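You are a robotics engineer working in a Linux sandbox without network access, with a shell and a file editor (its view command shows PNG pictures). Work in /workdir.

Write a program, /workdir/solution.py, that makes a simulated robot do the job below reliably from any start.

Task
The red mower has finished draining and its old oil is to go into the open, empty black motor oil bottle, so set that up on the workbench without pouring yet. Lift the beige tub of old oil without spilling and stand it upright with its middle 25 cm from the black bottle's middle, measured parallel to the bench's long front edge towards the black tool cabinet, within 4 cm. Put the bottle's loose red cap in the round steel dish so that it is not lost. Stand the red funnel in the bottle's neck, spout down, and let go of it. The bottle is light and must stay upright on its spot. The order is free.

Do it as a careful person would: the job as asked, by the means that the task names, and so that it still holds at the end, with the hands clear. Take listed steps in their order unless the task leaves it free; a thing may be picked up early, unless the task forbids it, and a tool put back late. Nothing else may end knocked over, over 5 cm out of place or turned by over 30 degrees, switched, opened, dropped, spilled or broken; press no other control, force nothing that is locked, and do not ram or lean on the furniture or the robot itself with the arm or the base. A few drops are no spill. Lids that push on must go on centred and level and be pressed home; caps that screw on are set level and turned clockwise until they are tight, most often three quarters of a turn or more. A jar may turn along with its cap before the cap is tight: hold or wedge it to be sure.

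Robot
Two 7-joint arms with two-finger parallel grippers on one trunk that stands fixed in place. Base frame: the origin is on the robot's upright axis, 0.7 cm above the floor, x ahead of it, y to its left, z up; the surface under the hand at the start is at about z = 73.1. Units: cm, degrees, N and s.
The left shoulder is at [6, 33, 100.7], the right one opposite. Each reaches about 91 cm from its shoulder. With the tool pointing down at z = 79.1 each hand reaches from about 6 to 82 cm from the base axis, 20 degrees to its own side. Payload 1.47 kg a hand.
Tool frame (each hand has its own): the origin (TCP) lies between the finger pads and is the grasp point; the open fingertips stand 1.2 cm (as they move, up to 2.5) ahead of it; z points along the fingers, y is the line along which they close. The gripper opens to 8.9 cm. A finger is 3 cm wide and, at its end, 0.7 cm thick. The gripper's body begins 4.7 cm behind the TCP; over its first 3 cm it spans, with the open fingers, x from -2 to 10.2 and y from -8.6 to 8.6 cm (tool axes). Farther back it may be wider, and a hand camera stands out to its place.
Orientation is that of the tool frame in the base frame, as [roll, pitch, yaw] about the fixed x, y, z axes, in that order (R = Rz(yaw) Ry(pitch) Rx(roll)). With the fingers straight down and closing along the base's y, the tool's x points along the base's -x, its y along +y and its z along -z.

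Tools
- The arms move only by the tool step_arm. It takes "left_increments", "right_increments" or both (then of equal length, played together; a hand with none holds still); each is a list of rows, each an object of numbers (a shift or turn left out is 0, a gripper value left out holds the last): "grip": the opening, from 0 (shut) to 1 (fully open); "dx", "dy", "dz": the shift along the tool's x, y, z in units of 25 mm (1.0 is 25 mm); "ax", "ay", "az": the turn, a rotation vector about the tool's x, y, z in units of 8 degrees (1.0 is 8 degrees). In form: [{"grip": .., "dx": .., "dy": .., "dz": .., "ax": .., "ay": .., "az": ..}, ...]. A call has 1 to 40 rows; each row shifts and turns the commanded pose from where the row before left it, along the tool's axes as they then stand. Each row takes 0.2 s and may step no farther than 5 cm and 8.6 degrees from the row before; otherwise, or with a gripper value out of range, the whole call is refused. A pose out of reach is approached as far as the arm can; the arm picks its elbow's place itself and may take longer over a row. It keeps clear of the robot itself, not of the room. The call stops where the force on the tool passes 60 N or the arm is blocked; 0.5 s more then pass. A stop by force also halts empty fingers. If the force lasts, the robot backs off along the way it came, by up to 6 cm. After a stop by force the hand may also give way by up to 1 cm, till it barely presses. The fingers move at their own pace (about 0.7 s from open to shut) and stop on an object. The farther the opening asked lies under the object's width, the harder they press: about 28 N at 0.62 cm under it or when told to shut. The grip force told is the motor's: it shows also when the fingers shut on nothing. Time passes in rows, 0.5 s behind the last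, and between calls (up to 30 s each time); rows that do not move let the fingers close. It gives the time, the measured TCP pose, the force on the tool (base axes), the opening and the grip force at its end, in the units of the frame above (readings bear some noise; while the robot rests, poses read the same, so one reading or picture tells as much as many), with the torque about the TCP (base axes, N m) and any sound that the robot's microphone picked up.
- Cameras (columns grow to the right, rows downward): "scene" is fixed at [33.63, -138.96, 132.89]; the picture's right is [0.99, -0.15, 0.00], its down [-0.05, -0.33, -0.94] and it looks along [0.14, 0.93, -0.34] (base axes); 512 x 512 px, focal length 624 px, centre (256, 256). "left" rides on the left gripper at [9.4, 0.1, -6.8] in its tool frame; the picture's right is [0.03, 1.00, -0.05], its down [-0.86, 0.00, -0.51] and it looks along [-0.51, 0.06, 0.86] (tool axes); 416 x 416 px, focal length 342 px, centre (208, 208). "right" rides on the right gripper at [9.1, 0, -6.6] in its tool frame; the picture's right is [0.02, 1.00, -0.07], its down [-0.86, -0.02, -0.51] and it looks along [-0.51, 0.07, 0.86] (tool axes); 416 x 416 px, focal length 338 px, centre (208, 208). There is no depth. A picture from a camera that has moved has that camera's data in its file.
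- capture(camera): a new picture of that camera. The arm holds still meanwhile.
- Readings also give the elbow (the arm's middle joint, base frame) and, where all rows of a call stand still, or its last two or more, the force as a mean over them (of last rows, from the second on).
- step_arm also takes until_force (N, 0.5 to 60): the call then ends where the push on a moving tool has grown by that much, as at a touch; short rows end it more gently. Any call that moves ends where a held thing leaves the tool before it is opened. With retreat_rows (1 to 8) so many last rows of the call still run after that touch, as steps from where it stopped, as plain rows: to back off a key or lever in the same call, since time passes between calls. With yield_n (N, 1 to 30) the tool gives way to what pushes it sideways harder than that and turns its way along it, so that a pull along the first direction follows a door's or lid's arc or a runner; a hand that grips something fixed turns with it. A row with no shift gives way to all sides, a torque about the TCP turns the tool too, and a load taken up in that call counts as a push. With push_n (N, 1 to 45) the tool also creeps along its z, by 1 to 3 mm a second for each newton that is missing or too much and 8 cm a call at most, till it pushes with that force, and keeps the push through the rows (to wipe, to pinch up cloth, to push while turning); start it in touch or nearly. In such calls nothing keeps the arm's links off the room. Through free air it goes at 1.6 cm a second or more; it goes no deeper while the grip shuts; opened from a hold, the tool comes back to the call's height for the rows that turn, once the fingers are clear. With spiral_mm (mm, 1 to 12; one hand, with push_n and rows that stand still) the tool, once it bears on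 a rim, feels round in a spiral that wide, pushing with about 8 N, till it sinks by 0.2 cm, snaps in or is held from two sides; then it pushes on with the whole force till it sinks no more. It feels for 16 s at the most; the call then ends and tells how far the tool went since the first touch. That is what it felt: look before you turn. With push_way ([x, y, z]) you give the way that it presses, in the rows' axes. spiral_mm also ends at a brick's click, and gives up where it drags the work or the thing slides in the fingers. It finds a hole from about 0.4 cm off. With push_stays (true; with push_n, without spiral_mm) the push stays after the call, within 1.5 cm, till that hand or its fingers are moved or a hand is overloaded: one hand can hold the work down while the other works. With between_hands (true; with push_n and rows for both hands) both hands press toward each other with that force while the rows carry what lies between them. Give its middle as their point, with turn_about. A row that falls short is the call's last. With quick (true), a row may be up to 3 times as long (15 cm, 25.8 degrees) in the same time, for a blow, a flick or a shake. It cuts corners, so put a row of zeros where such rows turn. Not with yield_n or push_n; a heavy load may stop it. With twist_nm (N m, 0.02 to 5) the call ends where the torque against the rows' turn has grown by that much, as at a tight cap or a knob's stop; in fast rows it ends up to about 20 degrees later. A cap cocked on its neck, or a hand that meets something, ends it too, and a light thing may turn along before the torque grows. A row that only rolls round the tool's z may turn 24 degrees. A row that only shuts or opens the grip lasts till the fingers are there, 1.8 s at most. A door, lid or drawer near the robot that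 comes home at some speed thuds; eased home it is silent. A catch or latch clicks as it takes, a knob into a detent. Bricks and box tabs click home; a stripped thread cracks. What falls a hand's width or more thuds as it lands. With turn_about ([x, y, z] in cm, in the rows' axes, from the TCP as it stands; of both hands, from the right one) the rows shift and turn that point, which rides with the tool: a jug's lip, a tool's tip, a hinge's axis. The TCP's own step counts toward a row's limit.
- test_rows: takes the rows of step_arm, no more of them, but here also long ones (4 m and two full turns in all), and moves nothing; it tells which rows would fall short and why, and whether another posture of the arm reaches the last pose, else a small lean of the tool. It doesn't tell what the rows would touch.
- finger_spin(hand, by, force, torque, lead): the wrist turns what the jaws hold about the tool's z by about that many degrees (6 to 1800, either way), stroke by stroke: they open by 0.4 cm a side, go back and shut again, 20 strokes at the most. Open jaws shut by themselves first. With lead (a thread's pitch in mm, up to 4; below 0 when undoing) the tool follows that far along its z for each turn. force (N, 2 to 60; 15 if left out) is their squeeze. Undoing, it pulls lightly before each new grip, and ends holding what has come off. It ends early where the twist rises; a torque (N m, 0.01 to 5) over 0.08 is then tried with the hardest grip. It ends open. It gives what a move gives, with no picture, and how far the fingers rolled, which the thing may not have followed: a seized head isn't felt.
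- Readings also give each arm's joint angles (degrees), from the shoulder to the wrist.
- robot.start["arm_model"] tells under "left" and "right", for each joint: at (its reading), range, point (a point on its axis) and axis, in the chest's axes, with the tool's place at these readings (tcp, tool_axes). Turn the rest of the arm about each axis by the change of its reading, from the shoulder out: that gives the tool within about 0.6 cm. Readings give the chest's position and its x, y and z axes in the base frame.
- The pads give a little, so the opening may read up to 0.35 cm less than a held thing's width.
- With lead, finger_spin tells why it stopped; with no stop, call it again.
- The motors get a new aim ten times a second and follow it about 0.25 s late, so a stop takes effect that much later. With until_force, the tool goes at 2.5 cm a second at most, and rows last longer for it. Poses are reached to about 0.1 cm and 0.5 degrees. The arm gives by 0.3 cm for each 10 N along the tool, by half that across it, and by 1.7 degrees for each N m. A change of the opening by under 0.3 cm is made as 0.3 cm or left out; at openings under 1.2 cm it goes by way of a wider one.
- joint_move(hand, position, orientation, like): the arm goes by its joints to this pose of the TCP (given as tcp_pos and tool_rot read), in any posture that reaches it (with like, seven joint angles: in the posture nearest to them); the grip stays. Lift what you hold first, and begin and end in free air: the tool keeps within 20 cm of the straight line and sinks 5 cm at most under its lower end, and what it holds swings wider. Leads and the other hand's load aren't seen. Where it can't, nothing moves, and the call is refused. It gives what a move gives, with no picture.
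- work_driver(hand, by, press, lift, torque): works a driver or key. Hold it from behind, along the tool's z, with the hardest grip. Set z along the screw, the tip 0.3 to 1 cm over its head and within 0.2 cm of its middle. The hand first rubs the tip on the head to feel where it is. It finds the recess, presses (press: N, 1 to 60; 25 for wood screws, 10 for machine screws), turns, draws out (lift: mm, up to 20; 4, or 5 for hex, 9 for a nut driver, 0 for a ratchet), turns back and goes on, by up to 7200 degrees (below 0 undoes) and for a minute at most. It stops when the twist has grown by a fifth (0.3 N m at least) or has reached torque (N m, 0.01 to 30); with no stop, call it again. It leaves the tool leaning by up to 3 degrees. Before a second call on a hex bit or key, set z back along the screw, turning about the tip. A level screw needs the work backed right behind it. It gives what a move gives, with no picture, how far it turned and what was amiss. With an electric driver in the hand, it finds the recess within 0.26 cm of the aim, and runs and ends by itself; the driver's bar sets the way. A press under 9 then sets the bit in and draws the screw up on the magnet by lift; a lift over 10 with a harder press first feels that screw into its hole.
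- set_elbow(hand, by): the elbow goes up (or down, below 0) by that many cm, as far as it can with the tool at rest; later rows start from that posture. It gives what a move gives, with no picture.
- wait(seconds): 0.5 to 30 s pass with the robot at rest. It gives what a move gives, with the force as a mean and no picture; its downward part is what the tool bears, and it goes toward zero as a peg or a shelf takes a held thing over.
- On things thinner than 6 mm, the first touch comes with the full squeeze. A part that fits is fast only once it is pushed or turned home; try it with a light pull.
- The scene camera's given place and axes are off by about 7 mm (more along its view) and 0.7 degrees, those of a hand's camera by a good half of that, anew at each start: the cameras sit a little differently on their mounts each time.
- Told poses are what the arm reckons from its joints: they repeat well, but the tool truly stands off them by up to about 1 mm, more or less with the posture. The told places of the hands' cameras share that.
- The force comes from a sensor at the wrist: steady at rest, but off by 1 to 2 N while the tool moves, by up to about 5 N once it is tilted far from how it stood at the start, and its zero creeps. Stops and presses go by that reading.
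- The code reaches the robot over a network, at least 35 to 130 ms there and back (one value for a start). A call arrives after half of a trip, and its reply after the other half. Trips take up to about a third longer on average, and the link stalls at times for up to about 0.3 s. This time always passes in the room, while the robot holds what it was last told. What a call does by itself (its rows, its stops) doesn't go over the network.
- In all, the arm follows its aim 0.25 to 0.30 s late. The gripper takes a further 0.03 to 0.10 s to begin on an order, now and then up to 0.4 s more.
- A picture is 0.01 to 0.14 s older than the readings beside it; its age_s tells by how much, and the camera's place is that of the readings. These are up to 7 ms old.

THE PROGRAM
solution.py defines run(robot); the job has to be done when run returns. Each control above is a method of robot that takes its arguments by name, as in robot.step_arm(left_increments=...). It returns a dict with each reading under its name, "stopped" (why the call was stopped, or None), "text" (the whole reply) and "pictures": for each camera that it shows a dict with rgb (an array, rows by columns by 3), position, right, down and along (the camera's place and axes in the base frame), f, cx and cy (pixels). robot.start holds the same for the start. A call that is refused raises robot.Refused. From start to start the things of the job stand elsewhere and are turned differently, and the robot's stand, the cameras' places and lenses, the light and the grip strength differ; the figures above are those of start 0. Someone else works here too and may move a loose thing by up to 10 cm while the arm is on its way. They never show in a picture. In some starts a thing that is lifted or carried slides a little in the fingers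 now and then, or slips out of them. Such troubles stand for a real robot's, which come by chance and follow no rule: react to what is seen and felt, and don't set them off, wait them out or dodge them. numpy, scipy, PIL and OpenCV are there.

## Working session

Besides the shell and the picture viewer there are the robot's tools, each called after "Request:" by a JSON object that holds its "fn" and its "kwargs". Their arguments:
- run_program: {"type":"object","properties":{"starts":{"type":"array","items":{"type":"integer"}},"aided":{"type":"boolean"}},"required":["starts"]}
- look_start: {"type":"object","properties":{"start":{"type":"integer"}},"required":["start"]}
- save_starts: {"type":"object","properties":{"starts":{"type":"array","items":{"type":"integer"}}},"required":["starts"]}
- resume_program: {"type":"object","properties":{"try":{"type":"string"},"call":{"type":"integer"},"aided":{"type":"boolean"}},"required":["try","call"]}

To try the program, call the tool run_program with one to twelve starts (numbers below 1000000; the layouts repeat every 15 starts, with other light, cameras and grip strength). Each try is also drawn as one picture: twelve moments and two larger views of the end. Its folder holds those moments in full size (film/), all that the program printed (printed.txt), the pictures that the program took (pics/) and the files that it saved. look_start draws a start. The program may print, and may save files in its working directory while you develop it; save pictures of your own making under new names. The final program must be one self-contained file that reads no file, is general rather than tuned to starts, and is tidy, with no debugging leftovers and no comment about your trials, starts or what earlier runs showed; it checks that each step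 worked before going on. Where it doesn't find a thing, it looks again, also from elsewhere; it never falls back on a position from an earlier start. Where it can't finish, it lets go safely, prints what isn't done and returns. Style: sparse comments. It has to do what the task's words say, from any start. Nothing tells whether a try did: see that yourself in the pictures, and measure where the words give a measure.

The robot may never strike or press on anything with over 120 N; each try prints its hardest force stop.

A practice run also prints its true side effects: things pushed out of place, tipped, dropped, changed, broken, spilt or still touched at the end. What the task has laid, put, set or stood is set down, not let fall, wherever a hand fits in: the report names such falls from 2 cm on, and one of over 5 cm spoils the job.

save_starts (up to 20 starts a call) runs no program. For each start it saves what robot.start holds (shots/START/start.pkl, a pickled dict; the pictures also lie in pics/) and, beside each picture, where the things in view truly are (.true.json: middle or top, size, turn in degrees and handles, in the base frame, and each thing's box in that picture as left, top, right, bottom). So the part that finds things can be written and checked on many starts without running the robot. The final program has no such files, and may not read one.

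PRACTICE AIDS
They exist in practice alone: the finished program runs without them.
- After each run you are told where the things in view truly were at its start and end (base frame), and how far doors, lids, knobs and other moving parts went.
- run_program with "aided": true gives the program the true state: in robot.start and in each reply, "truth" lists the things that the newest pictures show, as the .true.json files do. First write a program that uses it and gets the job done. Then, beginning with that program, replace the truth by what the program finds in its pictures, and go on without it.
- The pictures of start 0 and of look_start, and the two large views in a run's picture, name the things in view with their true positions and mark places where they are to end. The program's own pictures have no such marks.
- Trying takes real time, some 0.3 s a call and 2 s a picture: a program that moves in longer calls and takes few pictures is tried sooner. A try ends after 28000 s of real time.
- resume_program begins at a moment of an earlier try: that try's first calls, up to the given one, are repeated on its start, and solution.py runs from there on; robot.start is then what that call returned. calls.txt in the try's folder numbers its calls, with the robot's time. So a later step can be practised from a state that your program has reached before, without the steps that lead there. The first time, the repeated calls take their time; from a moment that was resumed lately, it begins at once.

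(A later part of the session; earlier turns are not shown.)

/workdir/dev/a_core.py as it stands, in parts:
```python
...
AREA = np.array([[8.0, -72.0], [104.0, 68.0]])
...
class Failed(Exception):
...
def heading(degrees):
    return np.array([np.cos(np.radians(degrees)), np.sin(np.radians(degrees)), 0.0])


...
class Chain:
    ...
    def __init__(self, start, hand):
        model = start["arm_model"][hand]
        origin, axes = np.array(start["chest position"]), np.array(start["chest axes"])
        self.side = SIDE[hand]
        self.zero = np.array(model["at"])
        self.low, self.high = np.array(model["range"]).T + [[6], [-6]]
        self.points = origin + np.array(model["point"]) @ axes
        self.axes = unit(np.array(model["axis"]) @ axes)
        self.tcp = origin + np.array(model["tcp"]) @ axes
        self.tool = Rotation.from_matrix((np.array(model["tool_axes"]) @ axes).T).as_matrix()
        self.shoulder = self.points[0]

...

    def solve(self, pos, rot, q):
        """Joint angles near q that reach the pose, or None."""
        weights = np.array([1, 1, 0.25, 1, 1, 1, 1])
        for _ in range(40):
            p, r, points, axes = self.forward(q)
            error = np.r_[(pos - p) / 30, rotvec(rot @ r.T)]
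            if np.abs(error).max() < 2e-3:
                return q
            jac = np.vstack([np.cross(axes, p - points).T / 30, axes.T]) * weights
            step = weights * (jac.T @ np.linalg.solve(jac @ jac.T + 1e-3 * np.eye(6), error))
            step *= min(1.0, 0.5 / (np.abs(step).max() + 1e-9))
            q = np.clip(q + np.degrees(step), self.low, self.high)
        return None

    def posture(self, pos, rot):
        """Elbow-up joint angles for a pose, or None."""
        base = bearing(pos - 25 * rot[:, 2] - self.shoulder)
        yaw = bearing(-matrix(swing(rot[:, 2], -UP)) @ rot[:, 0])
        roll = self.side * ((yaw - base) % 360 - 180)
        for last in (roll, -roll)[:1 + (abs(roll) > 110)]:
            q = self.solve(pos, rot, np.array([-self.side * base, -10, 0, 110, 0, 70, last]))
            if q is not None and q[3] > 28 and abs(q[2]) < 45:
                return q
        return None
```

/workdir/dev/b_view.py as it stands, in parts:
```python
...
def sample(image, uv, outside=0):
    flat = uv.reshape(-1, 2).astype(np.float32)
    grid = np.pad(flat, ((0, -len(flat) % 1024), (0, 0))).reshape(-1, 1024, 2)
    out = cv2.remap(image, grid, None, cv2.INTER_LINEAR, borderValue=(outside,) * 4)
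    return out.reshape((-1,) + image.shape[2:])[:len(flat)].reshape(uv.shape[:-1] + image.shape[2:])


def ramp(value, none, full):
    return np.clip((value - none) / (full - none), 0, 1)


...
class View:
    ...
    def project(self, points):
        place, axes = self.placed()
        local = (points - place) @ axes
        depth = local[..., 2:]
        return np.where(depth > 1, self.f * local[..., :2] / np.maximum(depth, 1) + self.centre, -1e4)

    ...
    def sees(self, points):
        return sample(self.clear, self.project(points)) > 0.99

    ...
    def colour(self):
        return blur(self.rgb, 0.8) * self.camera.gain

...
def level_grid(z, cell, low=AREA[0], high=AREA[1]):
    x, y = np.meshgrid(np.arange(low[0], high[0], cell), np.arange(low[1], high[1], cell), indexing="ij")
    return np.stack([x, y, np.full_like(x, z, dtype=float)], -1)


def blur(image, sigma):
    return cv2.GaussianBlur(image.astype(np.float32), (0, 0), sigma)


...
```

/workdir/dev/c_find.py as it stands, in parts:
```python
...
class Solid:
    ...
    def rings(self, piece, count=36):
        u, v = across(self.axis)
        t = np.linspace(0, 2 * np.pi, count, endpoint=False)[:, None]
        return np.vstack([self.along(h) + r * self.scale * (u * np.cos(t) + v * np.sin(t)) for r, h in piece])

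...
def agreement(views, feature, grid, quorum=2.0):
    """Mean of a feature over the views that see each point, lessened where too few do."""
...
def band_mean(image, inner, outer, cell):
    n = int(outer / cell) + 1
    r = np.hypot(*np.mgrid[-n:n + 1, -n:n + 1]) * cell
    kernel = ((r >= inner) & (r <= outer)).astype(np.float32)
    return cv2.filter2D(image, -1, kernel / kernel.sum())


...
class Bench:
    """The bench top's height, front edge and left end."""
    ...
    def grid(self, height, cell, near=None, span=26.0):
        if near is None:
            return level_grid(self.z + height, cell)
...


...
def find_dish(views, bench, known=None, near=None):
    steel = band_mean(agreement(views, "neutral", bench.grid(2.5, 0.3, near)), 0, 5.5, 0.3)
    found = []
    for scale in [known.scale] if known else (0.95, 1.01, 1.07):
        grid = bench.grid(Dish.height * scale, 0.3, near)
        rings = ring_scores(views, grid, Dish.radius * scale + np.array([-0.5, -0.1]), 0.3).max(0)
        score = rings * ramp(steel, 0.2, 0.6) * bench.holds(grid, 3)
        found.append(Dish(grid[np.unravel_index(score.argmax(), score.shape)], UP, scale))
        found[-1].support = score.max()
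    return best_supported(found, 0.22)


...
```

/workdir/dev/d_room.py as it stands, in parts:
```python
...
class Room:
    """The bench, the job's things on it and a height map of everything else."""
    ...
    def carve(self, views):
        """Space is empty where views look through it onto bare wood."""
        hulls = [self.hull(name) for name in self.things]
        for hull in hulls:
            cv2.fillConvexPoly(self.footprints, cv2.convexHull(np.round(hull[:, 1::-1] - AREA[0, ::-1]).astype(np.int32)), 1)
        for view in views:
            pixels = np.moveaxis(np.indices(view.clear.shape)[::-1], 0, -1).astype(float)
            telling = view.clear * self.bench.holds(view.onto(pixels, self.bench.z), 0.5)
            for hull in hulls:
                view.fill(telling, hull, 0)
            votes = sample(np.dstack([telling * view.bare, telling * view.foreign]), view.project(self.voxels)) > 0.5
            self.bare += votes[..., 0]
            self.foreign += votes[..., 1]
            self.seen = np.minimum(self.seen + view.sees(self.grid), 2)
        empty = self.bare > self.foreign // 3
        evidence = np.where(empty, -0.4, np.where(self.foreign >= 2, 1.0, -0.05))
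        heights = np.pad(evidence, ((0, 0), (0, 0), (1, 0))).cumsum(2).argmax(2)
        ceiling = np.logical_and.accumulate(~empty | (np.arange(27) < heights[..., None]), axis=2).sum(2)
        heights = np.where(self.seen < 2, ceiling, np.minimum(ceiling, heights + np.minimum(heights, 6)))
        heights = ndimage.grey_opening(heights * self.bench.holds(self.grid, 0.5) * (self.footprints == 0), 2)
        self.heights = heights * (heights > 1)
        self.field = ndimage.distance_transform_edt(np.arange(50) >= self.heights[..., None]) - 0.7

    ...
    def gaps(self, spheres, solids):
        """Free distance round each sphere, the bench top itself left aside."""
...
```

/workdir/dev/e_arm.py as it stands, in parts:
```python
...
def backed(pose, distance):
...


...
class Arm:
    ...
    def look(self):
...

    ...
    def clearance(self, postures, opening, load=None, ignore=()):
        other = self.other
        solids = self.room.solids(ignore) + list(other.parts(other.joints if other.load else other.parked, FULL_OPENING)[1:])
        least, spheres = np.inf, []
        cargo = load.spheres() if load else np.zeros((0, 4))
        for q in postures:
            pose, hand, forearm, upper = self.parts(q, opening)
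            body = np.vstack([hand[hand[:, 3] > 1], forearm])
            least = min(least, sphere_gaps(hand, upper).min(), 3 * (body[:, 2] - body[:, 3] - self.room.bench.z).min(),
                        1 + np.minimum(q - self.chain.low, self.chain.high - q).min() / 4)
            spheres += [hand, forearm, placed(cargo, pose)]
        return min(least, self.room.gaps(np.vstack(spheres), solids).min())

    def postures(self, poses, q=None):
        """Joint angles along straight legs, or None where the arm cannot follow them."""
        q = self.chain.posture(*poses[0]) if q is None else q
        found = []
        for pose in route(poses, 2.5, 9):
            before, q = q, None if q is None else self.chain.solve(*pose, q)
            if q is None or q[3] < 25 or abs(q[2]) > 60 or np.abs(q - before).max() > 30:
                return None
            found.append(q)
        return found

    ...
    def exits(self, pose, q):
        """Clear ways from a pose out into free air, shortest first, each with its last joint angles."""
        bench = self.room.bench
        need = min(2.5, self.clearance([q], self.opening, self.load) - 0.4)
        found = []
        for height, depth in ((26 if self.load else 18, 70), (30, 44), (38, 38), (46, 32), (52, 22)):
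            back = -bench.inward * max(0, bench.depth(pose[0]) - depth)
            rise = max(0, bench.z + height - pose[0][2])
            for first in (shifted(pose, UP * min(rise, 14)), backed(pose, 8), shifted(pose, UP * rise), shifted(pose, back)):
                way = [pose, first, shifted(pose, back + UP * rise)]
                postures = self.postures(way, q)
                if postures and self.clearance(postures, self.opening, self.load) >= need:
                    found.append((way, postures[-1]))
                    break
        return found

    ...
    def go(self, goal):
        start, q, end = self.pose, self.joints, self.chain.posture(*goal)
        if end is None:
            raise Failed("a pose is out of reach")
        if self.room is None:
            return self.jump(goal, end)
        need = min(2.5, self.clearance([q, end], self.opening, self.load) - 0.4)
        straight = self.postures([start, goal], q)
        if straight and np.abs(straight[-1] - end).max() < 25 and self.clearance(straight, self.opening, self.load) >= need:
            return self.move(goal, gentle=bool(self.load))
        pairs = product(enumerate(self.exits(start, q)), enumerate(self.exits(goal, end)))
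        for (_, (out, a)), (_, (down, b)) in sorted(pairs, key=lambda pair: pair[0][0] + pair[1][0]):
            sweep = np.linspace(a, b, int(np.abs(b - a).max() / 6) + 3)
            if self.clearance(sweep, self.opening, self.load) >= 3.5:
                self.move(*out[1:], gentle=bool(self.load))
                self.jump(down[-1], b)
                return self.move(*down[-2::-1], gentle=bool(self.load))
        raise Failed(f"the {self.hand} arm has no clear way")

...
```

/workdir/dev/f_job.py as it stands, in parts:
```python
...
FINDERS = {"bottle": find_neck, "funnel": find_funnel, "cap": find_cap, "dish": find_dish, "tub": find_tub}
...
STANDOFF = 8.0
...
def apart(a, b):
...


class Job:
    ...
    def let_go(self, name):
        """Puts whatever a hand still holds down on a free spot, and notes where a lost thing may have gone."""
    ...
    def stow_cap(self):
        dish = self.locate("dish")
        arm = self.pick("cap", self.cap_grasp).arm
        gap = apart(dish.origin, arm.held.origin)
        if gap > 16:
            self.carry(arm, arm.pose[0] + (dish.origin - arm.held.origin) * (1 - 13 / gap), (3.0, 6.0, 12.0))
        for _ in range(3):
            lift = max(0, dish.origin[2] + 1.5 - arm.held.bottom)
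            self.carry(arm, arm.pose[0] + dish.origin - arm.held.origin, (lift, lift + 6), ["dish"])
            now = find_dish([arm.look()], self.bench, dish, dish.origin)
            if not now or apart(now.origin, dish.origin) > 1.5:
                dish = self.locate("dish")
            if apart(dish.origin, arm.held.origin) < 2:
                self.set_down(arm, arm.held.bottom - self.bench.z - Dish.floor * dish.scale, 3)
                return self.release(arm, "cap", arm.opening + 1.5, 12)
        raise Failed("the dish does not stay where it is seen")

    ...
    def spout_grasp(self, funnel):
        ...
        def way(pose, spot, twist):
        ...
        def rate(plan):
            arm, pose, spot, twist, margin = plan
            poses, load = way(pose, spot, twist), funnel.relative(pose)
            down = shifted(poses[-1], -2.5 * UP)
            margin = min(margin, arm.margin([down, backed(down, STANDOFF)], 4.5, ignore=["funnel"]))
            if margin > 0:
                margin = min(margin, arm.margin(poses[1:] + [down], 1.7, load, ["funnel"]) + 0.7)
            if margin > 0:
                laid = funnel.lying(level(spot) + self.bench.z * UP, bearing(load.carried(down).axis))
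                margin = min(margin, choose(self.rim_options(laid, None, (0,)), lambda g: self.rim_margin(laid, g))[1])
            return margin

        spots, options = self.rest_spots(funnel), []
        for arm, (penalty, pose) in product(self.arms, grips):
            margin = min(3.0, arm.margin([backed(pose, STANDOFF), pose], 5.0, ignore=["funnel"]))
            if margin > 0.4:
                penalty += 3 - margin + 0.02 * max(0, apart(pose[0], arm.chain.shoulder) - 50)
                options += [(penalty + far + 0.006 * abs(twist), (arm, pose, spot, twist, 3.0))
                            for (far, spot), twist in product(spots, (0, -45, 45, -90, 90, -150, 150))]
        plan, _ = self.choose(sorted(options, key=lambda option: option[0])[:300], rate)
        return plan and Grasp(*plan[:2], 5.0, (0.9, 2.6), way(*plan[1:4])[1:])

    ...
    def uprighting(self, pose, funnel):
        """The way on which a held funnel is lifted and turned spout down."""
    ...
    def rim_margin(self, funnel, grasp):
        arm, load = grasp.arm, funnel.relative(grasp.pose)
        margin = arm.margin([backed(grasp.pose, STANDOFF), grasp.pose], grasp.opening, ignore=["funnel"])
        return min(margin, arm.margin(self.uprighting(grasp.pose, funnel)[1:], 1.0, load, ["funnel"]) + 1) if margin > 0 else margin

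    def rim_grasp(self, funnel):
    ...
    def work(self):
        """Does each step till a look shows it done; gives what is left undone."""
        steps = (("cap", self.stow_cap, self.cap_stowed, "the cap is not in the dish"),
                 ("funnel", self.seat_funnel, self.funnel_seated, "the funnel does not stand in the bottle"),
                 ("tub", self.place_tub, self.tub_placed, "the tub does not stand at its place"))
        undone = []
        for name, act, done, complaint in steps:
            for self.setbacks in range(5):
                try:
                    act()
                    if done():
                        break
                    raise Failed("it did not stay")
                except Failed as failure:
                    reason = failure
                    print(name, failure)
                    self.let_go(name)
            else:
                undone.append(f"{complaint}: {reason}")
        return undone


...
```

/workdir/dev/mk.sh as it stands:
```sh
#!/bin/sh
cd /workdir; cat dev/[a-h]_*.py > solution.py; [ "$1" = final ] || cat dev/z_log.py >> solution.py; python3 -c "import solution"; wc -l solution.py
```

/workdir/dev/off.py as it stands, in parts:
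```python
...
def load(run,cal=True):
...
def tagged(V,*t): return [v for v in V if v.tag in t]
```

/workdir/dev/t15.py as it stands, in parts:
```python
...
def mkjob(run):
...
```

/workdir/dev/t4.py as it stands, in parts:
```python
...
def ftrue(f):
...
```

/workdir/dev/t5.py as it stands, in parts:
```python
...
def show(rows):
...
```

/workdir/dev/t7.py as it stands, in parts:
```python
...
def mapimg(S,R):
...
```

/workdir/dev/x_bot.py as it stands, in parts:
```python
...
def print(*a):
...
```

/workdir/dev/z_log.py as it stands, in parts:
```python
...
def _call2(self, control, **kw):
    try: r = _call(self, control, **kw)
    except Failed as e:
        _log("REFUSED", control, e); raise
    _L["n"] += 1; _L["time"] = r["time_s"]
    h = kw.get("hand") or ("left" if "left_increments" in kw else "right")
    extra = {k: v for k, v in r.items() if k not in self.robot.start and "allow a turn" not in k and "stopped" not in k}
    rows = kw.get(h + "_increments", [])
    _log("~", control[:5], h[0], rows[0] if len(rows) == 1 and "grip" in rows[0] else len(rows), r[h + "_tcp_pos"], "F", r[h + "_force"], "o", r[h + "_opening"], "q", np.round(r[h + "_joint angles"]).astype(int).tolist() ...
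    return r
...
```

```bash
cd /workdir/dev && python3 - <<'EOF'
def sub(f,*pairs):
    s=open(f).read()
    for a,b in zip(pairs[::2],pairs[1::2]):
        assert s.count(a)==1,(f,a,s.count(a))
        s=s.replace(a,b)
    open(f,'w').write(s)
open('ed.py','w').write('''def sub(f,*pairs):
    s=open(f).read()
    for a,b in zip(pairs[::2],pairs[1::2]):
        assert s.count(a)==1,(f,a,s.count(a))
        s=s.replace(a,b)
    open(f,'w').write(s)
def cut(f,a,b,new):
    s=open(f).read(); assert s.count(a)==1,(a,s.count(a)); i=s.index(a); j=s.index(b,i+1) if b else len(s)
    open(f,'w').write(s[:i]+new+s[j:])
''')
from ed import *
sub('a_core.py','''[[6], [-6]]''','''[[2], [-2]]''','''    def solve(self, pos, rot, q):
        """Joint angles near q that reach the pose, or None."""
        weights = np.array([1, 1, 0.25, 1, 1, 1, 1])''','''    def slack(self, q):
        return np.minimum(q - self.low, self.high - q).min()

    def solve(self, pos, rot, q, elbow=1.0):
        """Joint angles near q that reach the pose, or None; elbow is how readily the elbow swings out."""
        weights = np.array([1, 1, elbow, 1, 1, 1, 1])''','''70, last]))
            if q is not None and q[3] > 28 and abs(q[2]) < 45:''','''70, last]), 0.25)
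            if q is not None and q[3] > 28 and abs(q[2]) < 45 and self.slack(q) > 3:''')
sub('e_arm.py','''                        1 + np.minimum(q - self.chain.low, self.chain.high - q).min() / 4)''','''                        self.chain.slack(q) / 4)''',
'''q[3] < 25 or abs(q[2]) > 60 or''','''q[3] < 25 or''',
'''np.abs(straight[-1] - end).max() < 25''','''np.abs(straight[-1] - end)[3:].max() < 12''',
'''                    found.append((way, postures[-1]))''','''                    found.append(([pose] + [b for a, b in zip(way, way[1:]) if np.abs(b[0] - a[0]).max() > 0.01], postures[-1]))''')
sub('c_find.py','''    steel = band_mean(agreement(views, "neutral", bench.grid(2.5, 0.3, near)), 0, 5.5, 0.3)
''','''    steel, wood = (band_mean(agreement(views, feature, bench.grid(2.5, 0.3, near)), 0, 5.5, 0.3)
                   for feature in ("neutral", "bare"))
''','''rings * ramp(steel, 0.2, 0.6) *''','''rings * ramp(steel, 0.1, 0.4) * ramp(wood, 0.4, 0.15) *''')
sub('f_job.py','''            now = find_dish([arm.look()], self.bench, dish, dish.origin)
            if not now or apart(now.origin, dish.origin) > 1.5:
''','''            if agreement([arm.look()], "bare", dish.rings(((3, -1.5), (5.5, -1.5)))).mean() > 0.12:
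''',
'''            margin = min(margin, arm.margin([down, backed(down, STANDOFF)], 4.5, ignore=["funnel"]))
            if margin > 0:
                margin = min(margin, arm.margin(poses[1:] + [down], 1.7, load, ["funnel"]) + 0.7)
''','''            carrying = arm.postures(poses + [down], q)
            if not carrying:
                return -np.inf
            margin = min(arm.margin([down, backed(down, STANDOFF)], 4.5, None, ["funnel"], carrying[-1]),
                         arm.clearance(carrying[2:], 1.7, load, ["funnel"]),
                         3 - 0.03 * (np.abs(carrying)[:, 2].max() - 50))
''','''arm, pose, spot, twist, margin = plan''','''arm, pose, spot, twist, q = plan''',
'''            margin = min(3.0, arm.margin([backed(pose, STANDOFF), pose], 5.0, ignore=["funnel"]))
''','''            reaching = arm.postures([backed(pose, STANDOFF), pose])
            margin = min(3.0, arm.clearance(reaching, 5.0, None, ["funnel"])) if reaching else 0
''','''(arm, pose, spot, twist, 3.0))''','''(arm, pose, spot, twist, reaching[-1]))''',
'''        margin = arm.margin([backed(grasp.pose, STANDOFF), grasp.pose], grasp.opening, ignore=["funnel"])
        return min(margin, arm.margin(self.uprighting(grasp.pose, funnel)[1:], 1.0, load, ["funnel"]) + 1) if margin > 0 else margin
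''','''        reaching = arm.postures([backed(grasp.pose, STANDOFF), grasp.pose])
        if not reaching:
            return -np.inf
        return min(arm.clearance(reaching, grasp.opening, None, ["funnel"]),
                   arm.margin(self.uprighting(grasp.pose, funnel), 1.0, load, ["funnel"], reaching[-1]) + 1)
''',
'''                try:
                    act()
                    if done():
                        break
                    raise Failed("it did not stay")
                except Failed as failure:
                    reason = failure
                    print(name, failure)
                    self.let_go(name)
''','''                reason = "it did not stay"
                try:
                    act()
                except Failed as failure:
                    reason = failure
                    self.let_go(name)
                with suppress(Failed):
                    if done():
                        break
''')
sub('z_log.py','''and "stopped" not in k}''','''and "stopped" not in k and "mean" not in k}''')
EOF
python3 t15.py | cut -c1-200; ./mk.sh
```

```text
0 tab err 0 | l yaw40 lean0 m3.0 0.0s | r yaw-80 lean51 m3.0 1.0s to [12.  4.] hd -79 | r yaw-169 lean31 m3.0 0.2s | r yaw50 lean0 m3.0 0.1s
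1 tab err 0 | r yaw19 lean0 m3.0 0.3s | r yaw-120 lean52 m2.9 1.6s to [15.  1.] hd -74 | r yaw-164 lean31 m3.0 0.2s | r yaw50 lean0 m3.0 0.1s
2 tab err 0 | l yaw19 lean0 m3.0 0.0s | l yaw-160 lean51 m3.0 2.1s to [12. -1.] hd 154 | r yaw64 lean31 m3.0 0.2s | r yaw89 lean0 m3.0 0.1s
3 tab err 0 | l yaw59 lean0 m3.0 0.1s | r yaw119 lean52 m3.0 0.3s to [-2. -1.] hd 120 | r yaw-150 lean31 m3.0 0.3s | r yaw89 lean0 m3.0 0.1s
4 tab err 1 | l yaw19 lean0 m3.0 0.0s | r yaw-40 lean52 m2.8 2.1s to [ 21. -16.] hd -85 | r yaw-174 lean31 m3.0 0.1s | r yaw-69 lean0 m3.0 0.1s
5 tab err 0 | l yaw40 lean0 m3.0 0.0s | r yaw80 lean51 m3.0 0.8s to [ -6. -21.] hd 79 | r yaw169 lean31 m3.0 0.3s | r yaw50 lean0 m3.0 0.0s
6 tab err 0 | l yaw59 lean19 m3.0 0.6s | r yaw140 lean51 m3.0 0.2s to [ 1. -1.] hd 140 | r yaw-130 lean31 m3.0 0.3s | r yaw-109 lean0 m3.0 0.0s
7 tab err 1 | l yaw40 lean0 m3.0 0.0s | r yaw100 lean52 m2.9 2.2s to [19. -1.] hd 99 | r yaw-170 lean31 m3.0 0.3s | r yaw109 lean0 m3.0 0.1s
8 tab err 2 | l yaw59 lean19 m3.0 0.5s | r yaw-100 lean52 m3.0 1.5s to [10. -0.] hd -54 | r yaw-144 lean31 m3.0 0.2s | r yaw50 lean0 m3.0 0.1s
9 tab err 0 | l yaw100 lean0 m3.0 0.1s | l yaw-140 lean52 m2.8 1.7s to [11.  4.] hd 129 | r yaw-140 lean31 m3.0 0.3s | r yaw50 lean0 m3.0 0.0s
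10 tab err 0 | l yaw40 lean0 m3.0 0.1s | r yaw-100 lean52 m2.7 0.8s to [-7. -1.] hd -100 | r yaw170 lean31 m3.0 0.2s | r yaw50 lean11 m2.5 1.2s
11 tab err 1 | l yaw40 lean0 m3.0 0.0s | r yaw140 lean51 m3.0 0.3s to [1. 1.] hd 140 | r yaw-130 lean31 m3.0 0.3s | r yaw-109 lean0 m3.0 0.0s
12 tab err 1 | l yaw19 lean19 m3.0 0.4s | r yaw100 lean52 m3.0 0.7s to [ 13. -21.] hd 100 | r yaw-170 lean31 m3.0 0.2s | r yaw50 lean0 m2.2 1.1s
13 tab err 0 | l yaw59 lean0 m3.0 0.1s | l yaw-140 lean52 m3.0 1.3s to [13.  3.] hd 175 | r yaw84 lean31 m3.0 0.2s | r yaw89 lean0 m3.0 0.1s
14 tab err 1 | l yaw19 lean0 m3.0 0.0s | r yaw100 lean52 m3.0 0.2s to [-2.  7.] hd 100 | r yaw-170 lean31 m3.0 0.3s | r yaw-90 lean24 m3.0 1.3s
1617 solution.py
```

Request:
{"fn": "run_program", "kwargs": {"starts": [0,4,3,12], "aided": true}}

```text
start 0: the program ran to its end; ended at 220 s after 128 calls; force stops 0; side effects: none; picture: runs/011_start0/film.png
truly, at the start (base frame, cm): funnel middle [39.3, -40.2, 79.2], turned -25.0 degrees; motor oil bottle middle [47.8, -8.6, 84.0], turned -96.0 degrees; jack stand middle [90.0, 3.4, 85.0], turned -116.0 degrees; lid middle [33.5, 2.7, 74.2], turned -97.0 degrees; steel parts dish middle [37.7, 17.9, 75.2], turned 158.0 degrees; plastic tub middle [71.4, -25.9, 77.5], turned -112.0 degrees; workbench top top [55.2, -38.5, 73.1], turned -96.0 degrees; red mower front right wheel middle [84.7, -42.1, 114.6], turned to -0.0 degrees (shut 0.0, open 360.0); socket middle [53.3, -57.1, 74.6], turned -49.0 degrees
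truly, at the end (base frame, cm): funnel middle [48.7, -8.7, 95.2], turned -7.0 degrees; motor oil bottle middle [47.8, -8.5, 84.0], turned -97.0 degrees; jack stand middle [90.0, 3.4, 85.0], turned -116.0 degrees; lid middle [38.2, 18.0, 75.6], turned -97.0 degrees; steel parts dish middle [37.8, 17.8, 75.2], turned 158.0 degrees; plastic tub middle [45.3, -33.5, 77.5], turned -111.0 degrees; workbench top top [55.2, -38.5, 73.1], turned -96.0 degrees
truly, parts that move: red mower front right wheel turns from 0 (shut) to 360 (open) degrees: -0 at the start, -0 to -0 on the way, -0 at the end; red mower rear right wheel turns from 0 (shut) to 360 (open) degrees: -0 at the start, -0 to -0 on the way, -0 at the end; jack stand release lever turns from 0 (shut) to 48 (open) degrees: -0 at the start, -0 to -0 on the way, -0 at the end; jack stand post slides from 0 (shut) to 128 (open) mm: 25.3 at the start, 25.3 to 25.3 on the way, 25.3 at the end; red mower crankshaft hub turns from 0 (shut) to 360 (open) degrees: 0 at the start, 0 to 0 on the way, 0 at the end

start 4: the program ran to its end; ended at 219 s after 127 calls; force stops 0; side effects: none; picture: runs/011_start4/film.png
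truly, at the start (base frame, cm): funnel middle [34.4, -17.5, 79.8], turned -167.0 degrees; motor oil bottle middle [42.6, -2.0, 84.6], turned -89.0 degrees; jack stand middle [85.5, 15.7, 85.6], turned -109.0 degrees; lid middle [28.8, 7.4, 74.7], turned -86.0 degrees; steel parts dish middle [51.9, 30.8, 75.7], turned -135.0 degrees; plastic tub middle [71.2, -16.5, 77.9], turned -107.0 degrees; workbench top top [55.7, -30.3, 73.7], turned -89.0 degrees; lid middle [62.2, -0.3, 90.5], turned 9.0 degrees; spray can middle [62.2, -0.3, 82.4], turned 9.0 degrees
truly, at the end (base frame, cm): funnel middle [42.6, -2.9, 95.8], turned -89.0 degrees; motor oil bottle middle [42.6, -1.9, 84.6], turned -89.0 degrees; jack stand middle [85.5, 15.7, 85.6], turned -109.0 degrees; lid middle [51.9, 30.7, 76.1], turned -82.0 degrees; steel parts dish middle [51.9, 30.7, 75.7], turned -135.0 degrees; plastic tub middle [42.6, -26.9, 77.9], turned -106.0 degrees; workbench top top [55.7, -30.3, 73.7], turned -89.0 degrees; paint can middle [35.1, -48.6, 81.4], turned -137.0 degrees
truly, parts that move: red mower rear right wheel turns from 0 (shut) to 360 (open) degrees: -0 at the start, -0 to -0 on the way, -0 at the end; jack stand post slides from 0 (shut) to 129 (open) mm: 25.4 at the start, 25.4 to 25.4 on the way, 25.4 at the end; jack stand release lever turns from 0 (shut) to 48 (open) degrees: -0 at the start, -0 to -0 on the way, -0 at the end; red mower front right wheel turns from 0 (shut) to 360 (open) degrees: -0 at the start, -0 to -0 on the way, -0 at the end; red mower trailing shield turns from 0 (shut) to 80 (open) degrees: -0 at the start, -0 to -0 on the way, -0 at the end; red mower oil drain boss slides from 0 (shut) to 0 (open) mm: -0 at the start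, -0 to -0 on the way, -0 at the end; red mower crankshaft hub turns from 0 (shut) to 360 (open) degrees: 0 at the start, 0 to 0 on the way, 0 at the end

start 3: the program ran to its end; ended at 309 s after 180 calls; force stops 0; side effects: none; picture: runs/011_start3/film.png
truly, at the start (base frame, cm): funnel middle [45.2, -22.8, 84.7], turned -176.0 degrees; motor oil bottle middle [71.2, -3.6, 89.7], turned -94.0 degrees; jack stand middle [90.6, 12.4, 90.8], turned -114.0 degrees; lid middle [30.6, 8.8, 79.5], turned -96.0 degrees; steel parts dish middle [37.3, 20.8, 80.5], turned 104.0 degrees; plastic tub middle [71.8, -19.9, 82.9], turned -106.0 degrees; workbench top top [56.0, -33.0, 78.3], turned -94.0 degrees; lid middle [56.3, -9.3, 93.9], turned -6.0 degrees; chain lube can middle [56.3, -9.3, 86.6], turned -6.0 degrees
truly, at the end (base frame, cm): funnel middle [71.8, -4.4, 101.5], turned -52.0 degrees; motor oil bottle middle [71.2, -3.6, 89.7], turned -94.0 degrees; jack stand middle [90.6, 12.4, 90.8], turned -114.0 degrees; lid middle [38.2, 20.8, 80.9], turned -96.0 degrees; steel parts dish middle [37.3, 20.8, 80.5], turned 104.0 degrees; plastic tub middle [69.4, -28.6, 82.9], turned -106.0 degrees; workbench top top [56.0, -33.0, 78.3], turned -94.0 degrees
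truly, parts that move: red mower rear right wheel turns from 0 (shut) to 360 (open) degrees: -0 at the start, -0 to -0 on the way, -0 at the end; red mower front right wheel turns from 0 (shut) to 360 (open) degrees: -0 at the start, -0 to -0 on the way, -0 at the end; jack stand release lever turns from 0 (shut) to 48 (open) degrees: -0 at the start, -0 to -0 on the way, -0 at the end; jack stand post slides from 0 (shut) to 134 (open) mm: 26.5 at the start, 26.5 to 26.5 on the way, 26.5 at the end; red mower oil drain boss slides from 0 (shut) to 0 (open) mm: 0 at the start, 0 to 0 on the way, 0 at the end; red mower crankshaft hub turns from 0 (shut) to 360 (open) degrees: -0 at the start, -0 to -0 on the way, -0 at the end

start 12: the program ran to its end; ended at 397 s after 211 calls; force stops 0; side effects: none; picture: runs/011_start12/film.png
truly, at the start (base frame, cm): funnel middle [35.2, -14.4, 79.9], turned 8.0 degrees; motor oil bottle middle [44.1, 6.0, 84.7], turned -88.0 degrees; jack stand middle [90.4, 23.0, 85.8], turned -108.0 degrees; lid middle [33.6, 12.5, 74.9], turned -84.0 degrees; steel parts dish middle [54.4, 27.6, 75.9], turned 91.0 degrees; plastic tub middle [74.1, -9.0, 78.1], turned -91.0 degrees; workbench top top [61.8, -23.4, 73.9], turned -88.0 degrees; lid middle [57.1, -3.6, 88.7], turned -144.0 degrees
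truly, at the end (base frame, cm): funnel middle [44.9, 6.5, 95.9], turned 32.0 degrees; motor oil bottle middle [44.1, 6.0, 84.7], turned -88.0 degrees; jack stand middle [90.4, 23.0, 85.8], turned -108.0 degrees; lid middle [54.8, 27.0, 76.3], turned -76.0 degrees; steel parts dish middle [54.4, 27.6, 75.9], turned 91.0 degrees; plastic tub middle [74.2, -8.8, 78.1], turned -90.0 degrees; workbench top top [61.8, -23.4, 73.9], turned -88.0 degrees; lid middle [49.7, 47.6, 88.7], turned 121.0 degrees; chain lube can middle [49.7, 47.6, 81.7], turned 121.0 degrees
truly, parts that move: red mower rear right wheel turns from 0 (shut) to 360 (open) degrees: -0 at the start, -0 to -0 on the way, -0 at the end; red mower front right wheel turns from 0 (shut) to 360 (open) degrees: -0 at the start, -0 to -0 on the way, -0 at the end; jack stand release lever turns from 0 (shut) to 48 (open) degrees: -0 at the start, -0 to -0 on the way, -0 at the end; jack stand post slides from 0 (shut) to 129 (open) mm: 25.3 at the start, 25.3 to 25.3 on the way, 25.3 at the end; red mower crankshaft hub turns from 0 (shut) to 360 (open) degrees: -0 at the start, -0 to -0 on the way, -0 at the end
Not done: the tub does not stand at its place: there is no clear way for the load
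```

```bash
cd /workdir; cat > dev/fails.sh <<'EOF'
#!/bin/sh
for d in /workdir/runs/$1_*; do echo "== $(basename $d)"; grep -E "FAILED|REFUSED|(stowed|seated|placed) False|heard|thud" $d/log.txt | sed 's/  */ /g' | cut -c1-${2:-130}; done
EOF
chmod +x dev/fails.sh; dev/fails.sh 011; sed -n '/> line_up/,/< funnel_seated/p' runs/011_start0/log.txt | sed 's/  */ /g; s/ q \[[^]]*\]//' | cut -c1-170
```

```text
== 011_start0
== 011_start12
 44 69.3 FAILED carry it slipped out of the fingers
 49 75.3 < cap_stowed False 0.3s 
135 232.7 FAILED pick the right arm has no clear way
139 244.3 < tub_placed False 0.5s 
144 256.3 FAILED pick the right arm has no clear way
148 266.3 < tub_placed False 0.5s 
153 278.6 FAILED pick the right arm has no clear way
157 290.2 < tub_placed False 0.5s 
162 301.8 FAILED pick the right arm has no clear way
166 313.4 < tub_placed False 0.5s 
176 337.2 FAILED carry there is no clear way for the load
211 396.7 < tub_placed False 1.0s 
== 011_start3
== 011_start4
 83 140.6 > line_up right holds Funnel([ 50.08 -47.47 88.29] [ 0.01 0. -1. ] k1.00 s0.00) tip [ 50.15 -47.46 76.15]
 84 140.6 ~ look r #30
 84 140.6 < sight_funnel right holds Funnel([ 50.02 -47.37 88.33] [ 0.06 0.05 -1. ] k1.00 s0.00) tip [ 50.76 -46.73 76.24] 0.0s ('TRUE', [51.4, -47.5, 82.4], 175)
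 84 140.6 > over_neck right holds Funnel([ 50.02 -47.37 88.33] [ 0.06 0.05 -1. ] k1.00 s0.00) tip [ 50.76 -46.73 76.24] Funnel([-0.18 -4.77 2.69] [-0.01 0.52 0.85] k1.00 
 85 142.8 ~ step_ r 7 [45.91, -50.97, 99.28] F [0.1, -1.0, 0.1] o 0.68 
 86 145.2 ~ joint r 0 [43.57, -11.91, 111.23] F [0.2, -1.3, -0.3] o 0.68 
 87 146.4 ~ step_ r 3 [43.57, -11.96, 110.59] F [0.0, -0.8, 0.3] o 0.68 
 88 149.3 ~ step_ l 11 [47.65, 8.72, 109.36] F [0.1, -0.1, 0.0] o 8.87 
 89 149.3 ~ look l #31
 90 149.3 ~ look r #32
 90 149.3 < sight_funnel right holds Funnel([ 47.85 -8.41 110.85] [ 0. -0. -1.] k1.00 s0.00) tip [47.87 -8.45 98.72] 0.0s ('TRUE', [48.8, -8.8, 104.8], 179)
 90 149.3 < note Neck([47.79 -8.5 93.59] [-0. -0. 1.] k0.99 s1.00) 0.0s ('TRUE', [47.8, -8.6, 84.0], 0)
 90 149.3 > insert right holds Funnel([ 47.85 -8.41 110.85] [ 0. -0. -1.] k1.00 s0.00) tip [47.87 -8.45 98.72] .
 91 150.6 ~ step_ r 2 [43.46, -12.05, 108.04] F [-0.1, -1.0, 0.1] o 0.68 
 92 150.6 ~ look r #33
 93 150.6 ~ look l #34
 93 150.6 < sight_funnel right holds Funnel([ 47.64 -8.57 108.3 ] [ 0.01 0. -1. ] k1.00 s0.00) tip [47.72 -8.56 96.17] 0.0s ('TRUE', [48.7, -8.9, 102.3], 179)
 94 151.6 ~ step_ r 1 [43.71, -11.99, 107.68] F [0.2, -1.1, 0.2] o 0.68 
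 95 154.2 ~ step_ r 10 [43.56, -11.93, 105.26] F [0.0, -1.0, 0.1] o 0.68 
 96 154.2 ~ look r #35
 97 154.2 ~ look l #36
 97 154.2 < sight_funnel right holds Funnel([ 47.61 -8.55 105.55] [ 0.01 -0. -1. ] k1.00 s0.00) tip [47.72 -8.57 93.42] 0.0s ('TRUE', [48.7, -8.7, 99.5], 180)
 98 159.1 ~ step_ r 22 [43.65, -11.9, 100.98] F [-0.1, -1.2, 0.8] o 0.68 STOP stopped in row 20 (right hand): the force on the tool changed by as much as was asked; the 
 98 159.1 > release right holds Funnel([ 47.72 -8.55 101.28] [ 0.01 0. -1. ] k1.00 s0.00) tip [47.81 -8.5 89.14] funnel 3.00
 98 159.1 < note Funnel([ 47.72 -8.55 101.28] [ 0.01 0. -1. ] k1.00 s0.00) 0.0s ('TRUE', [48.7, -8.7, 99.5], 180)
 99 160.3 ~ step_ r {'grip': 0.33707865168539325} [43.66, -11.89, 100.98] F [0.1, -1.3, 0.4] o 3.0 
100 162.3 ~ step_ r 6 [40.43, -14.47, 107.85] F [0.1, -1.1, 0.1] o 3.0 
100 162.3 > funnel_seated
101 165.5 ~ step_ r 12 [40.03, -45.99, 124.04] F [0.0, -0.4, 0.1] o 3.0 
102 166.6 ~ step_ l 2 [47.78, 10.03, 115.67] F [0.0, 0.0, -0.2] o 8.87 
103 166.6 ~ look l #37
104 169.4 ~ step_ l 10 [42.14, 46.09, 124.18] F [0.3, 0.5, -0.2] o 8.87 
105 172.2 ~ step_ r 7 [47.77, -21.86, 119.91] F [-0.2, -0.3, -0.2] o 3.0 
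106 174.2 ~ step_ r {'grip': 1.0} [47.79, -21.75, 119.91] F [-0.4, -0.3, -0.2] o 8.87 
107 174.2 ~ look r #38
107 174.2 < note Funnel([ 47.74 -8.4 101.23] [ 0.01 -0.01 -1. ] k1.00 s0.62) 0.0s ('TRUE', [48.7, -8.7, 95.2], 180)
107 174.2 < funnel_seated True 0.3s 
```

```bash
cd /workdir && sed -n '/> line_up/,/< funnel_seated/p' runs/011_start3/log.txt | sed 's/  */ /g; s/ q \[[^]]*\]//' | grep -v "~ look" | cut -c1-170 | tail -42
```

```text
113 184.0 > line_up right holds Funnel([ 39.04 -21.3 93.98] [ 0. -0.01 -1. ] k1.04 s0.00) tip [ 39.08 -21.38 81.31]
114 184.0 < sight_funnel right holds Funnel([ 38.91 -21.42 94.52] [ 0.05 -0.06 -1. ] k1.04 s0.00) tip [ 39.58 -22.21 81.88] 0.0s ('TRUE', [38.9, -22.6, 88.3], 175)
114 184.0 > over_neck right holds Funnel([ 38.91 -21.42 94.52] [ 0.05 -0.06 -1. ] k1.04 s0.00) tip [ 39.58 -22.21 81.88] Funnel([-0.17 5.05 2.86] [ 0.02 -0.53 0.85] k1.04
115 186.3 ~ step_ r 7 [36.78, -16.14, 104.48] F [-0.1, 0.5, -0.8] o 0.68 
116 188.2 ~ joint r 0 [44.36, -1.39, 130.52] F [0.1, 0.1, -0.5] o 0.68 
117 192.0 ~ step_ r 16 [65.76, -2.89, 117.39] F [0.0, 0.1, -0.3] o 0.68 
118 192.0 < sight_funnel right holds Funnel([ 71.38 -3.69 117.7 ] [-0. 0. -1.] k1.04 s0.00) tip [ 71.37 -3.66 105.02] 0.0s ('TRUE', [72.0, -4.4, 111.4], 179)
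118 192.0 < note Neck([71.14 -3.53 99.98] [0. 0. 1.] k1.04 s0.83) 0.0s ('TRUE', [71.2, -3.6, 89.7], 0)
118 192.0 > insert right holds Funnel([ 71.38 -3.69 117.7 ] [-0. 0. -1.] k1.04 s0.00) tip [ 71.37 -3.66 105.02] .
119 193.2 ~ step_ r 2 [65.44, -2.77, 114.93] F [0.2, 0.2, -0.3] o 0.68 
120 193.2 < sight_funnel right holds Funnel([ 70.96 -3.49 115.31] [ 0.01 0. -1. ] k1.04 s0.00) tip [ 71.05 -3.49 102.63] 0.0s ('TRUE', [71.7, -4.3, 108.9], 179)
121 194.1 ~ step_ r 1 [65.68, -2.82, 114.54] F [0.1, 0.5, 0.1] o 0.68 
122 196.7 ~ step_ r 10 [65.61, -2.74, 112.16] F [0.1, 0.3, -0.3] o 0.68 
123 196.7 < sight_funnel right holds Funnel([ 71.06 -3.41 112.6 ] [ 0. -0.01 -1. ] k1.04 s0.00) tip [71.11 -3.5 99.92] 0.0s ('TRUE', [71.9, -4.3, 106.2], 178)
124 201.8 ~ step_ r 23 [65.77, -2.84, 107.52] F [0.1, 0.5, 0.4] o 0.68 STOP stopped in row 22 (right hand): the force on the tool changed by as much as was asked; the 
124 201.8 > release right holds Funnel([ 71.22 -3.51 107.92] [-0. -0. -1.] k1.04 s0.00) tip [71.19 -3.57 95.25] funnel 3.00
124 201.8 < note Funnel([ 71.22 -3.51 107.92] [-0. -0. -1.] k1.04 s0.00) 0.0s ('TRUE', [71.9, -4.3, 106.2], 178)
125 202.8 ~ step_ r {'grip': 0.33707865168539325} [65.77, -2.84, 107.52] F [0.2, 0.3, -0.2] o 2.99 
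126 204.6 ~ step_ r 6 [61.6, -2.24, 114.33] F [0.5, 0.4, -0.5] o 2.99 
126 204.6 > funnel_seated
127 207.8 ~ step_ r 12 [52.58, -3.63, 122.08] F [0.4, 0.6, -0.2] o 2.99 
128 209.0 ~ step_ r {'grip': 1.0} [52.63, -3.53, 122.07] F [0.2, 0.3, -0.2] o 8.84 
130 215.2 ~ joint r 0 [39.96, -45.98, 123.94] F [0.3, 0.4, 0.0] o 8.84 
131 217.9 ~ step_ l 10 [61.93, 12.53, 122.09] F [0.1, -0.1, -0.3] o 8.87 
132 217.9 < note Funnel([ 71.4 -3.44 108.09] [-0.03 -0.01 -1. ] k1.04 s0.56) 0.0s ('TRUE', [71.8, -4.4, 101.5], 177)
132 217.9 < funnel_seated True 0.3s 
```

```bash
cd /workdir && sed -n '/> place_tub/,$p' runs/011_start12/log.txt | sed 's/  */ /g' | grep -E "tub_grasp|FAILED|carry|put_aside|set_down|tub_goal|look_round" | cut -c1-150 | grep -v "> tub_" | uniq | head -24; cd dev; cat > t18.py <<'EOF'
from t15 import *
ims=[]
for run in sys.argv[1:]:
    J,S=mkjob(run); im=mapimg(S,J.room); ims.append(cv2.resize(im,None,fx=2,fy=2,interpolation=cv2.INTER_NEAREST))
show([ims[i:i+2] for i in range(0,len(ims),2)])
EOF
python3 t18.py 011_start12 011_start3
```

```text
133 224.3 < tub_goal [ 44.8 -19.09 82.44] 0.0s 
133 224.3 < tub_grasp Grasp(right [68.98 -4.72 81.34] z[ 0. 0. -1.] then=False) 1.3s 
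135 232.7 FAILED pick the right arm has no clear way
143 251.9 < tub_goal [ 44.8 -19.09 82.44] 0.0s 
143 251.9 < tub_grasp Grasp(right [68.98 -4.74 81.34] z[ 0. 0. -1.] then=False) 1.0s 
144 256.3 FAILED pick the right arm has no clear way
152 273.9 < tub_goal [ 44.8 -19.09 82.44] 0.0s 
152 273.9 < tub_grasp Grasp(right [68.98 -4.71 81.34] z[ 0. 0. -1.] then=False) 1.6s 
153 278.6 FAILED pick the right arm has no clear way
161 297.8 < tub_goal [ 44.8 -19.09 82.44] 0.0s 
161 297.8 < tub_grasp Grasp(right [68.99 -4.69 81.34] z[ 0. 0. -1.] then=False) 0.6s 
162 301.8 FAILED pick the right arm has no clear way
170 321.1 < tub_goal [ 44.8 -19.09 82.44] 0.0s 
170 321.1 < tub_grasp Grasp(right [67.46 -8.89 81.34] z[ 0. 0. -1.] then=False) 1.3s 
176 337.2 < tub_goal [ 44.8 -19.09 82.44] 0.0s 
176 337.2 > carry right holds Tub([74.04 -8.93 82.44] [ 0. -0. 1.] k0.97 s0.00) [ 38.49 -19.04 81.73] .
176 337.2 FAILED carry there is no clear way for the load
176 337.2 > put_aside right holds Tub([74.04 -8.93 82.44] [ 0. -0. 1.] k0.97 s0.00) tub
176 337.2 > set_down right holds Tub([74.04 -8.93 82.44] [ 0. -0. 1.] k0.97 s0.00) -0.00 10
182 346.2 > look_round
```

View /workdir/my/a.png

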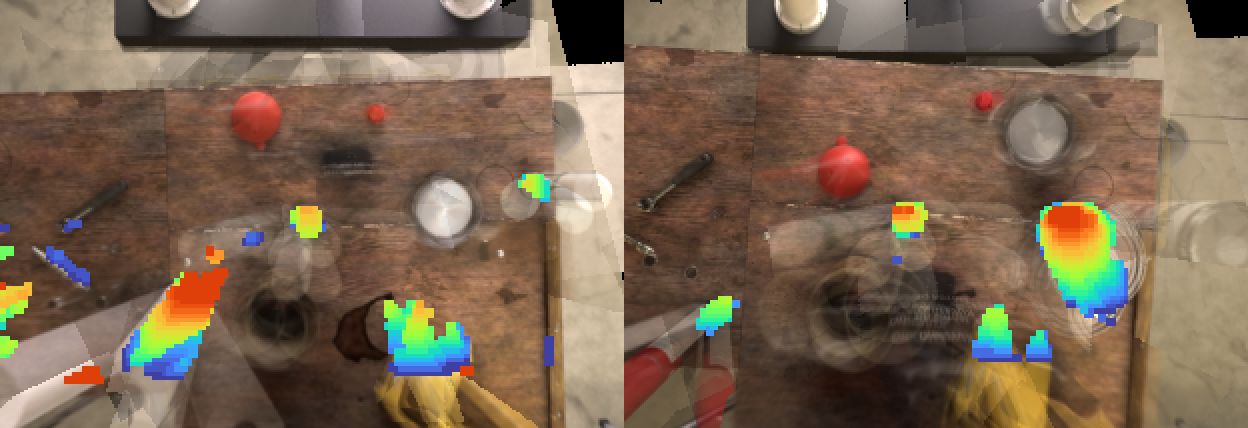

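```bash
cd /workdir/dev && python3 - <<'EOF'
from ed import *
sub('d_room.py','''np.where(empty, -0.4, np.where(self.foreign >= 2, 1.0, -0.05))''','''np.where(empty, self.foreign / 3 - self.bare, np.where(self.foreign >= 2, 1.0, -0.05))''')
EOF
cat > t7.py <<'EOF'
from t5 import *
def mapimg(S,R):
    g=level_grid(R.bench.z,0.45)
    im=np.dstack([sum(v.sees(g)*sample(v.colour[...,c],v.project(g)) for v in S) for c in range(3)])/np.maximum(1,sum(v.sees(g)*1 for v in S))[...,None]
    h=cv2.resize(R.heights.astype(np.uint8),im.shape[1::-1],interpolation=cv2.INTER_NEAREST)
    col=cv2.applyColorMap((h*8).astype(np.uint8),cv2.COLORMAP_TURBO)[...,::-1]
    return np.clip(np.where(h[...,None]>0,col,im*1.2),0,255).astype(np.uint8).copy()
def clutter(V):
    out={}
    for v in V:
        for x in v.all or []:
            if x['name'] in('paint can','spray can','chain lube can','kitchen roll') or (x['name']=='lid' and x['size'][0]>5):
                k=tuple(np.round(x['centre'][:2]).astype(int).tolist())
                if k not in out or x['foot_top_z'][1]>out[k]['foot_top_z'][1]: out[k]=x
    return out.values()
if __name__=='__main__':
  ims=[]
  for run in [r.split('/')[-1] for a in sys.argv[1:] for r in sorted(glob.glob(f'../runs/{a}*'))]:
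    V,m,z=load(run); S=tagged(V,'survey'); B=Bench(S,z); R=Room(B); R.things={k:f(S,B) for k,f in FINDERS.items()}
    R.carve(S); print(run,end=' ')
    im=mapimg(S,R)
    for x in clutter(V):
        c=np.array(x['centre']); r=min(x['size'][:2])/2; H=x['foot_top_z'][1]-z
        ring=np.array([np.r_[c[:2]+r*heading(a)[:2],z+hh,0] for a in range(0,360,20) for hh in (H-0.3,H/2)])
        g=R.gaps(ring,[])
        cv2.circle(im,tuple(((c[:2]-AREA[0]+.5)/0.45)[::-1].round().astype(int).tolist()),int(r/0.45),(255,255,255),1)
        print('%s(%d,%d) miss %.1f;'%(x['name'][:5],*c[:2],g.max()),end=' ')
    print()
    ims.append(im)
  show([ims[i:i+4] for i in range(0,len(ims),4)])
EOF
python3 t7.py 011 009 008_start7; cat > t14.py <<'EOF'
from t5 import *
V,m,z=load('011_start12'); V=tagged(V,'survey')
p=np.array([61.5,-15.8,z]); print(np.array([[sample(blur(a,1.5),v.project(p)) for a in (*v.tint,v.shade,v.foreign)] for v in V if v.sees(p)]).T)
EOF
python3 t14.py
```

```text
011_start0 kitch(66,19) miss 0.6; 
011_start12 lid(57,-3) miss 0.1; lid(49,47) miss 3.0; kitch(76,-30) miss 2.0; 
011_start3 lid(56,-9) miss 1.0; paint(60,28) miss -0.1; lid(78,-52) miss 6.8; 
011_start4 paint(35,-48) miss 3.2; lid(62,0) miss -0.2; 
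009_start10 
009_start11 paint(42,-44) miss 0.1; lid(65,34) miss 0.5; 
009_start12 lid(57,-3) miss 0.1; lid(49,47) miss 3.0; kitch(76,-30) miss 2.0; 
009_start13 lid(50,-37) miss 0.4; 
009_start14 lid(70,35) miss 0.3; 
009_start8 paint(52,31) miss 0.4; 
009_start9 lid(40,-49) miss -0.0; lid(49,32) miss 0.7; 
008_start7 kitch(70,34) miss 1.7; 
[[0.14 0.14 0.07 0.04 0.14 0.14 0.14 0.13 0.13]
 [0.18 0.18 0.15 0.28 0.22 0.22 0.22 0.22 0.22]
 [1.23 1.37 3.48 1.17 1.28 1.43 1.43 1.39 1.51]
 [0.   0.   1.   0.8  0.   0.   0.   0.   0.  ]]
```

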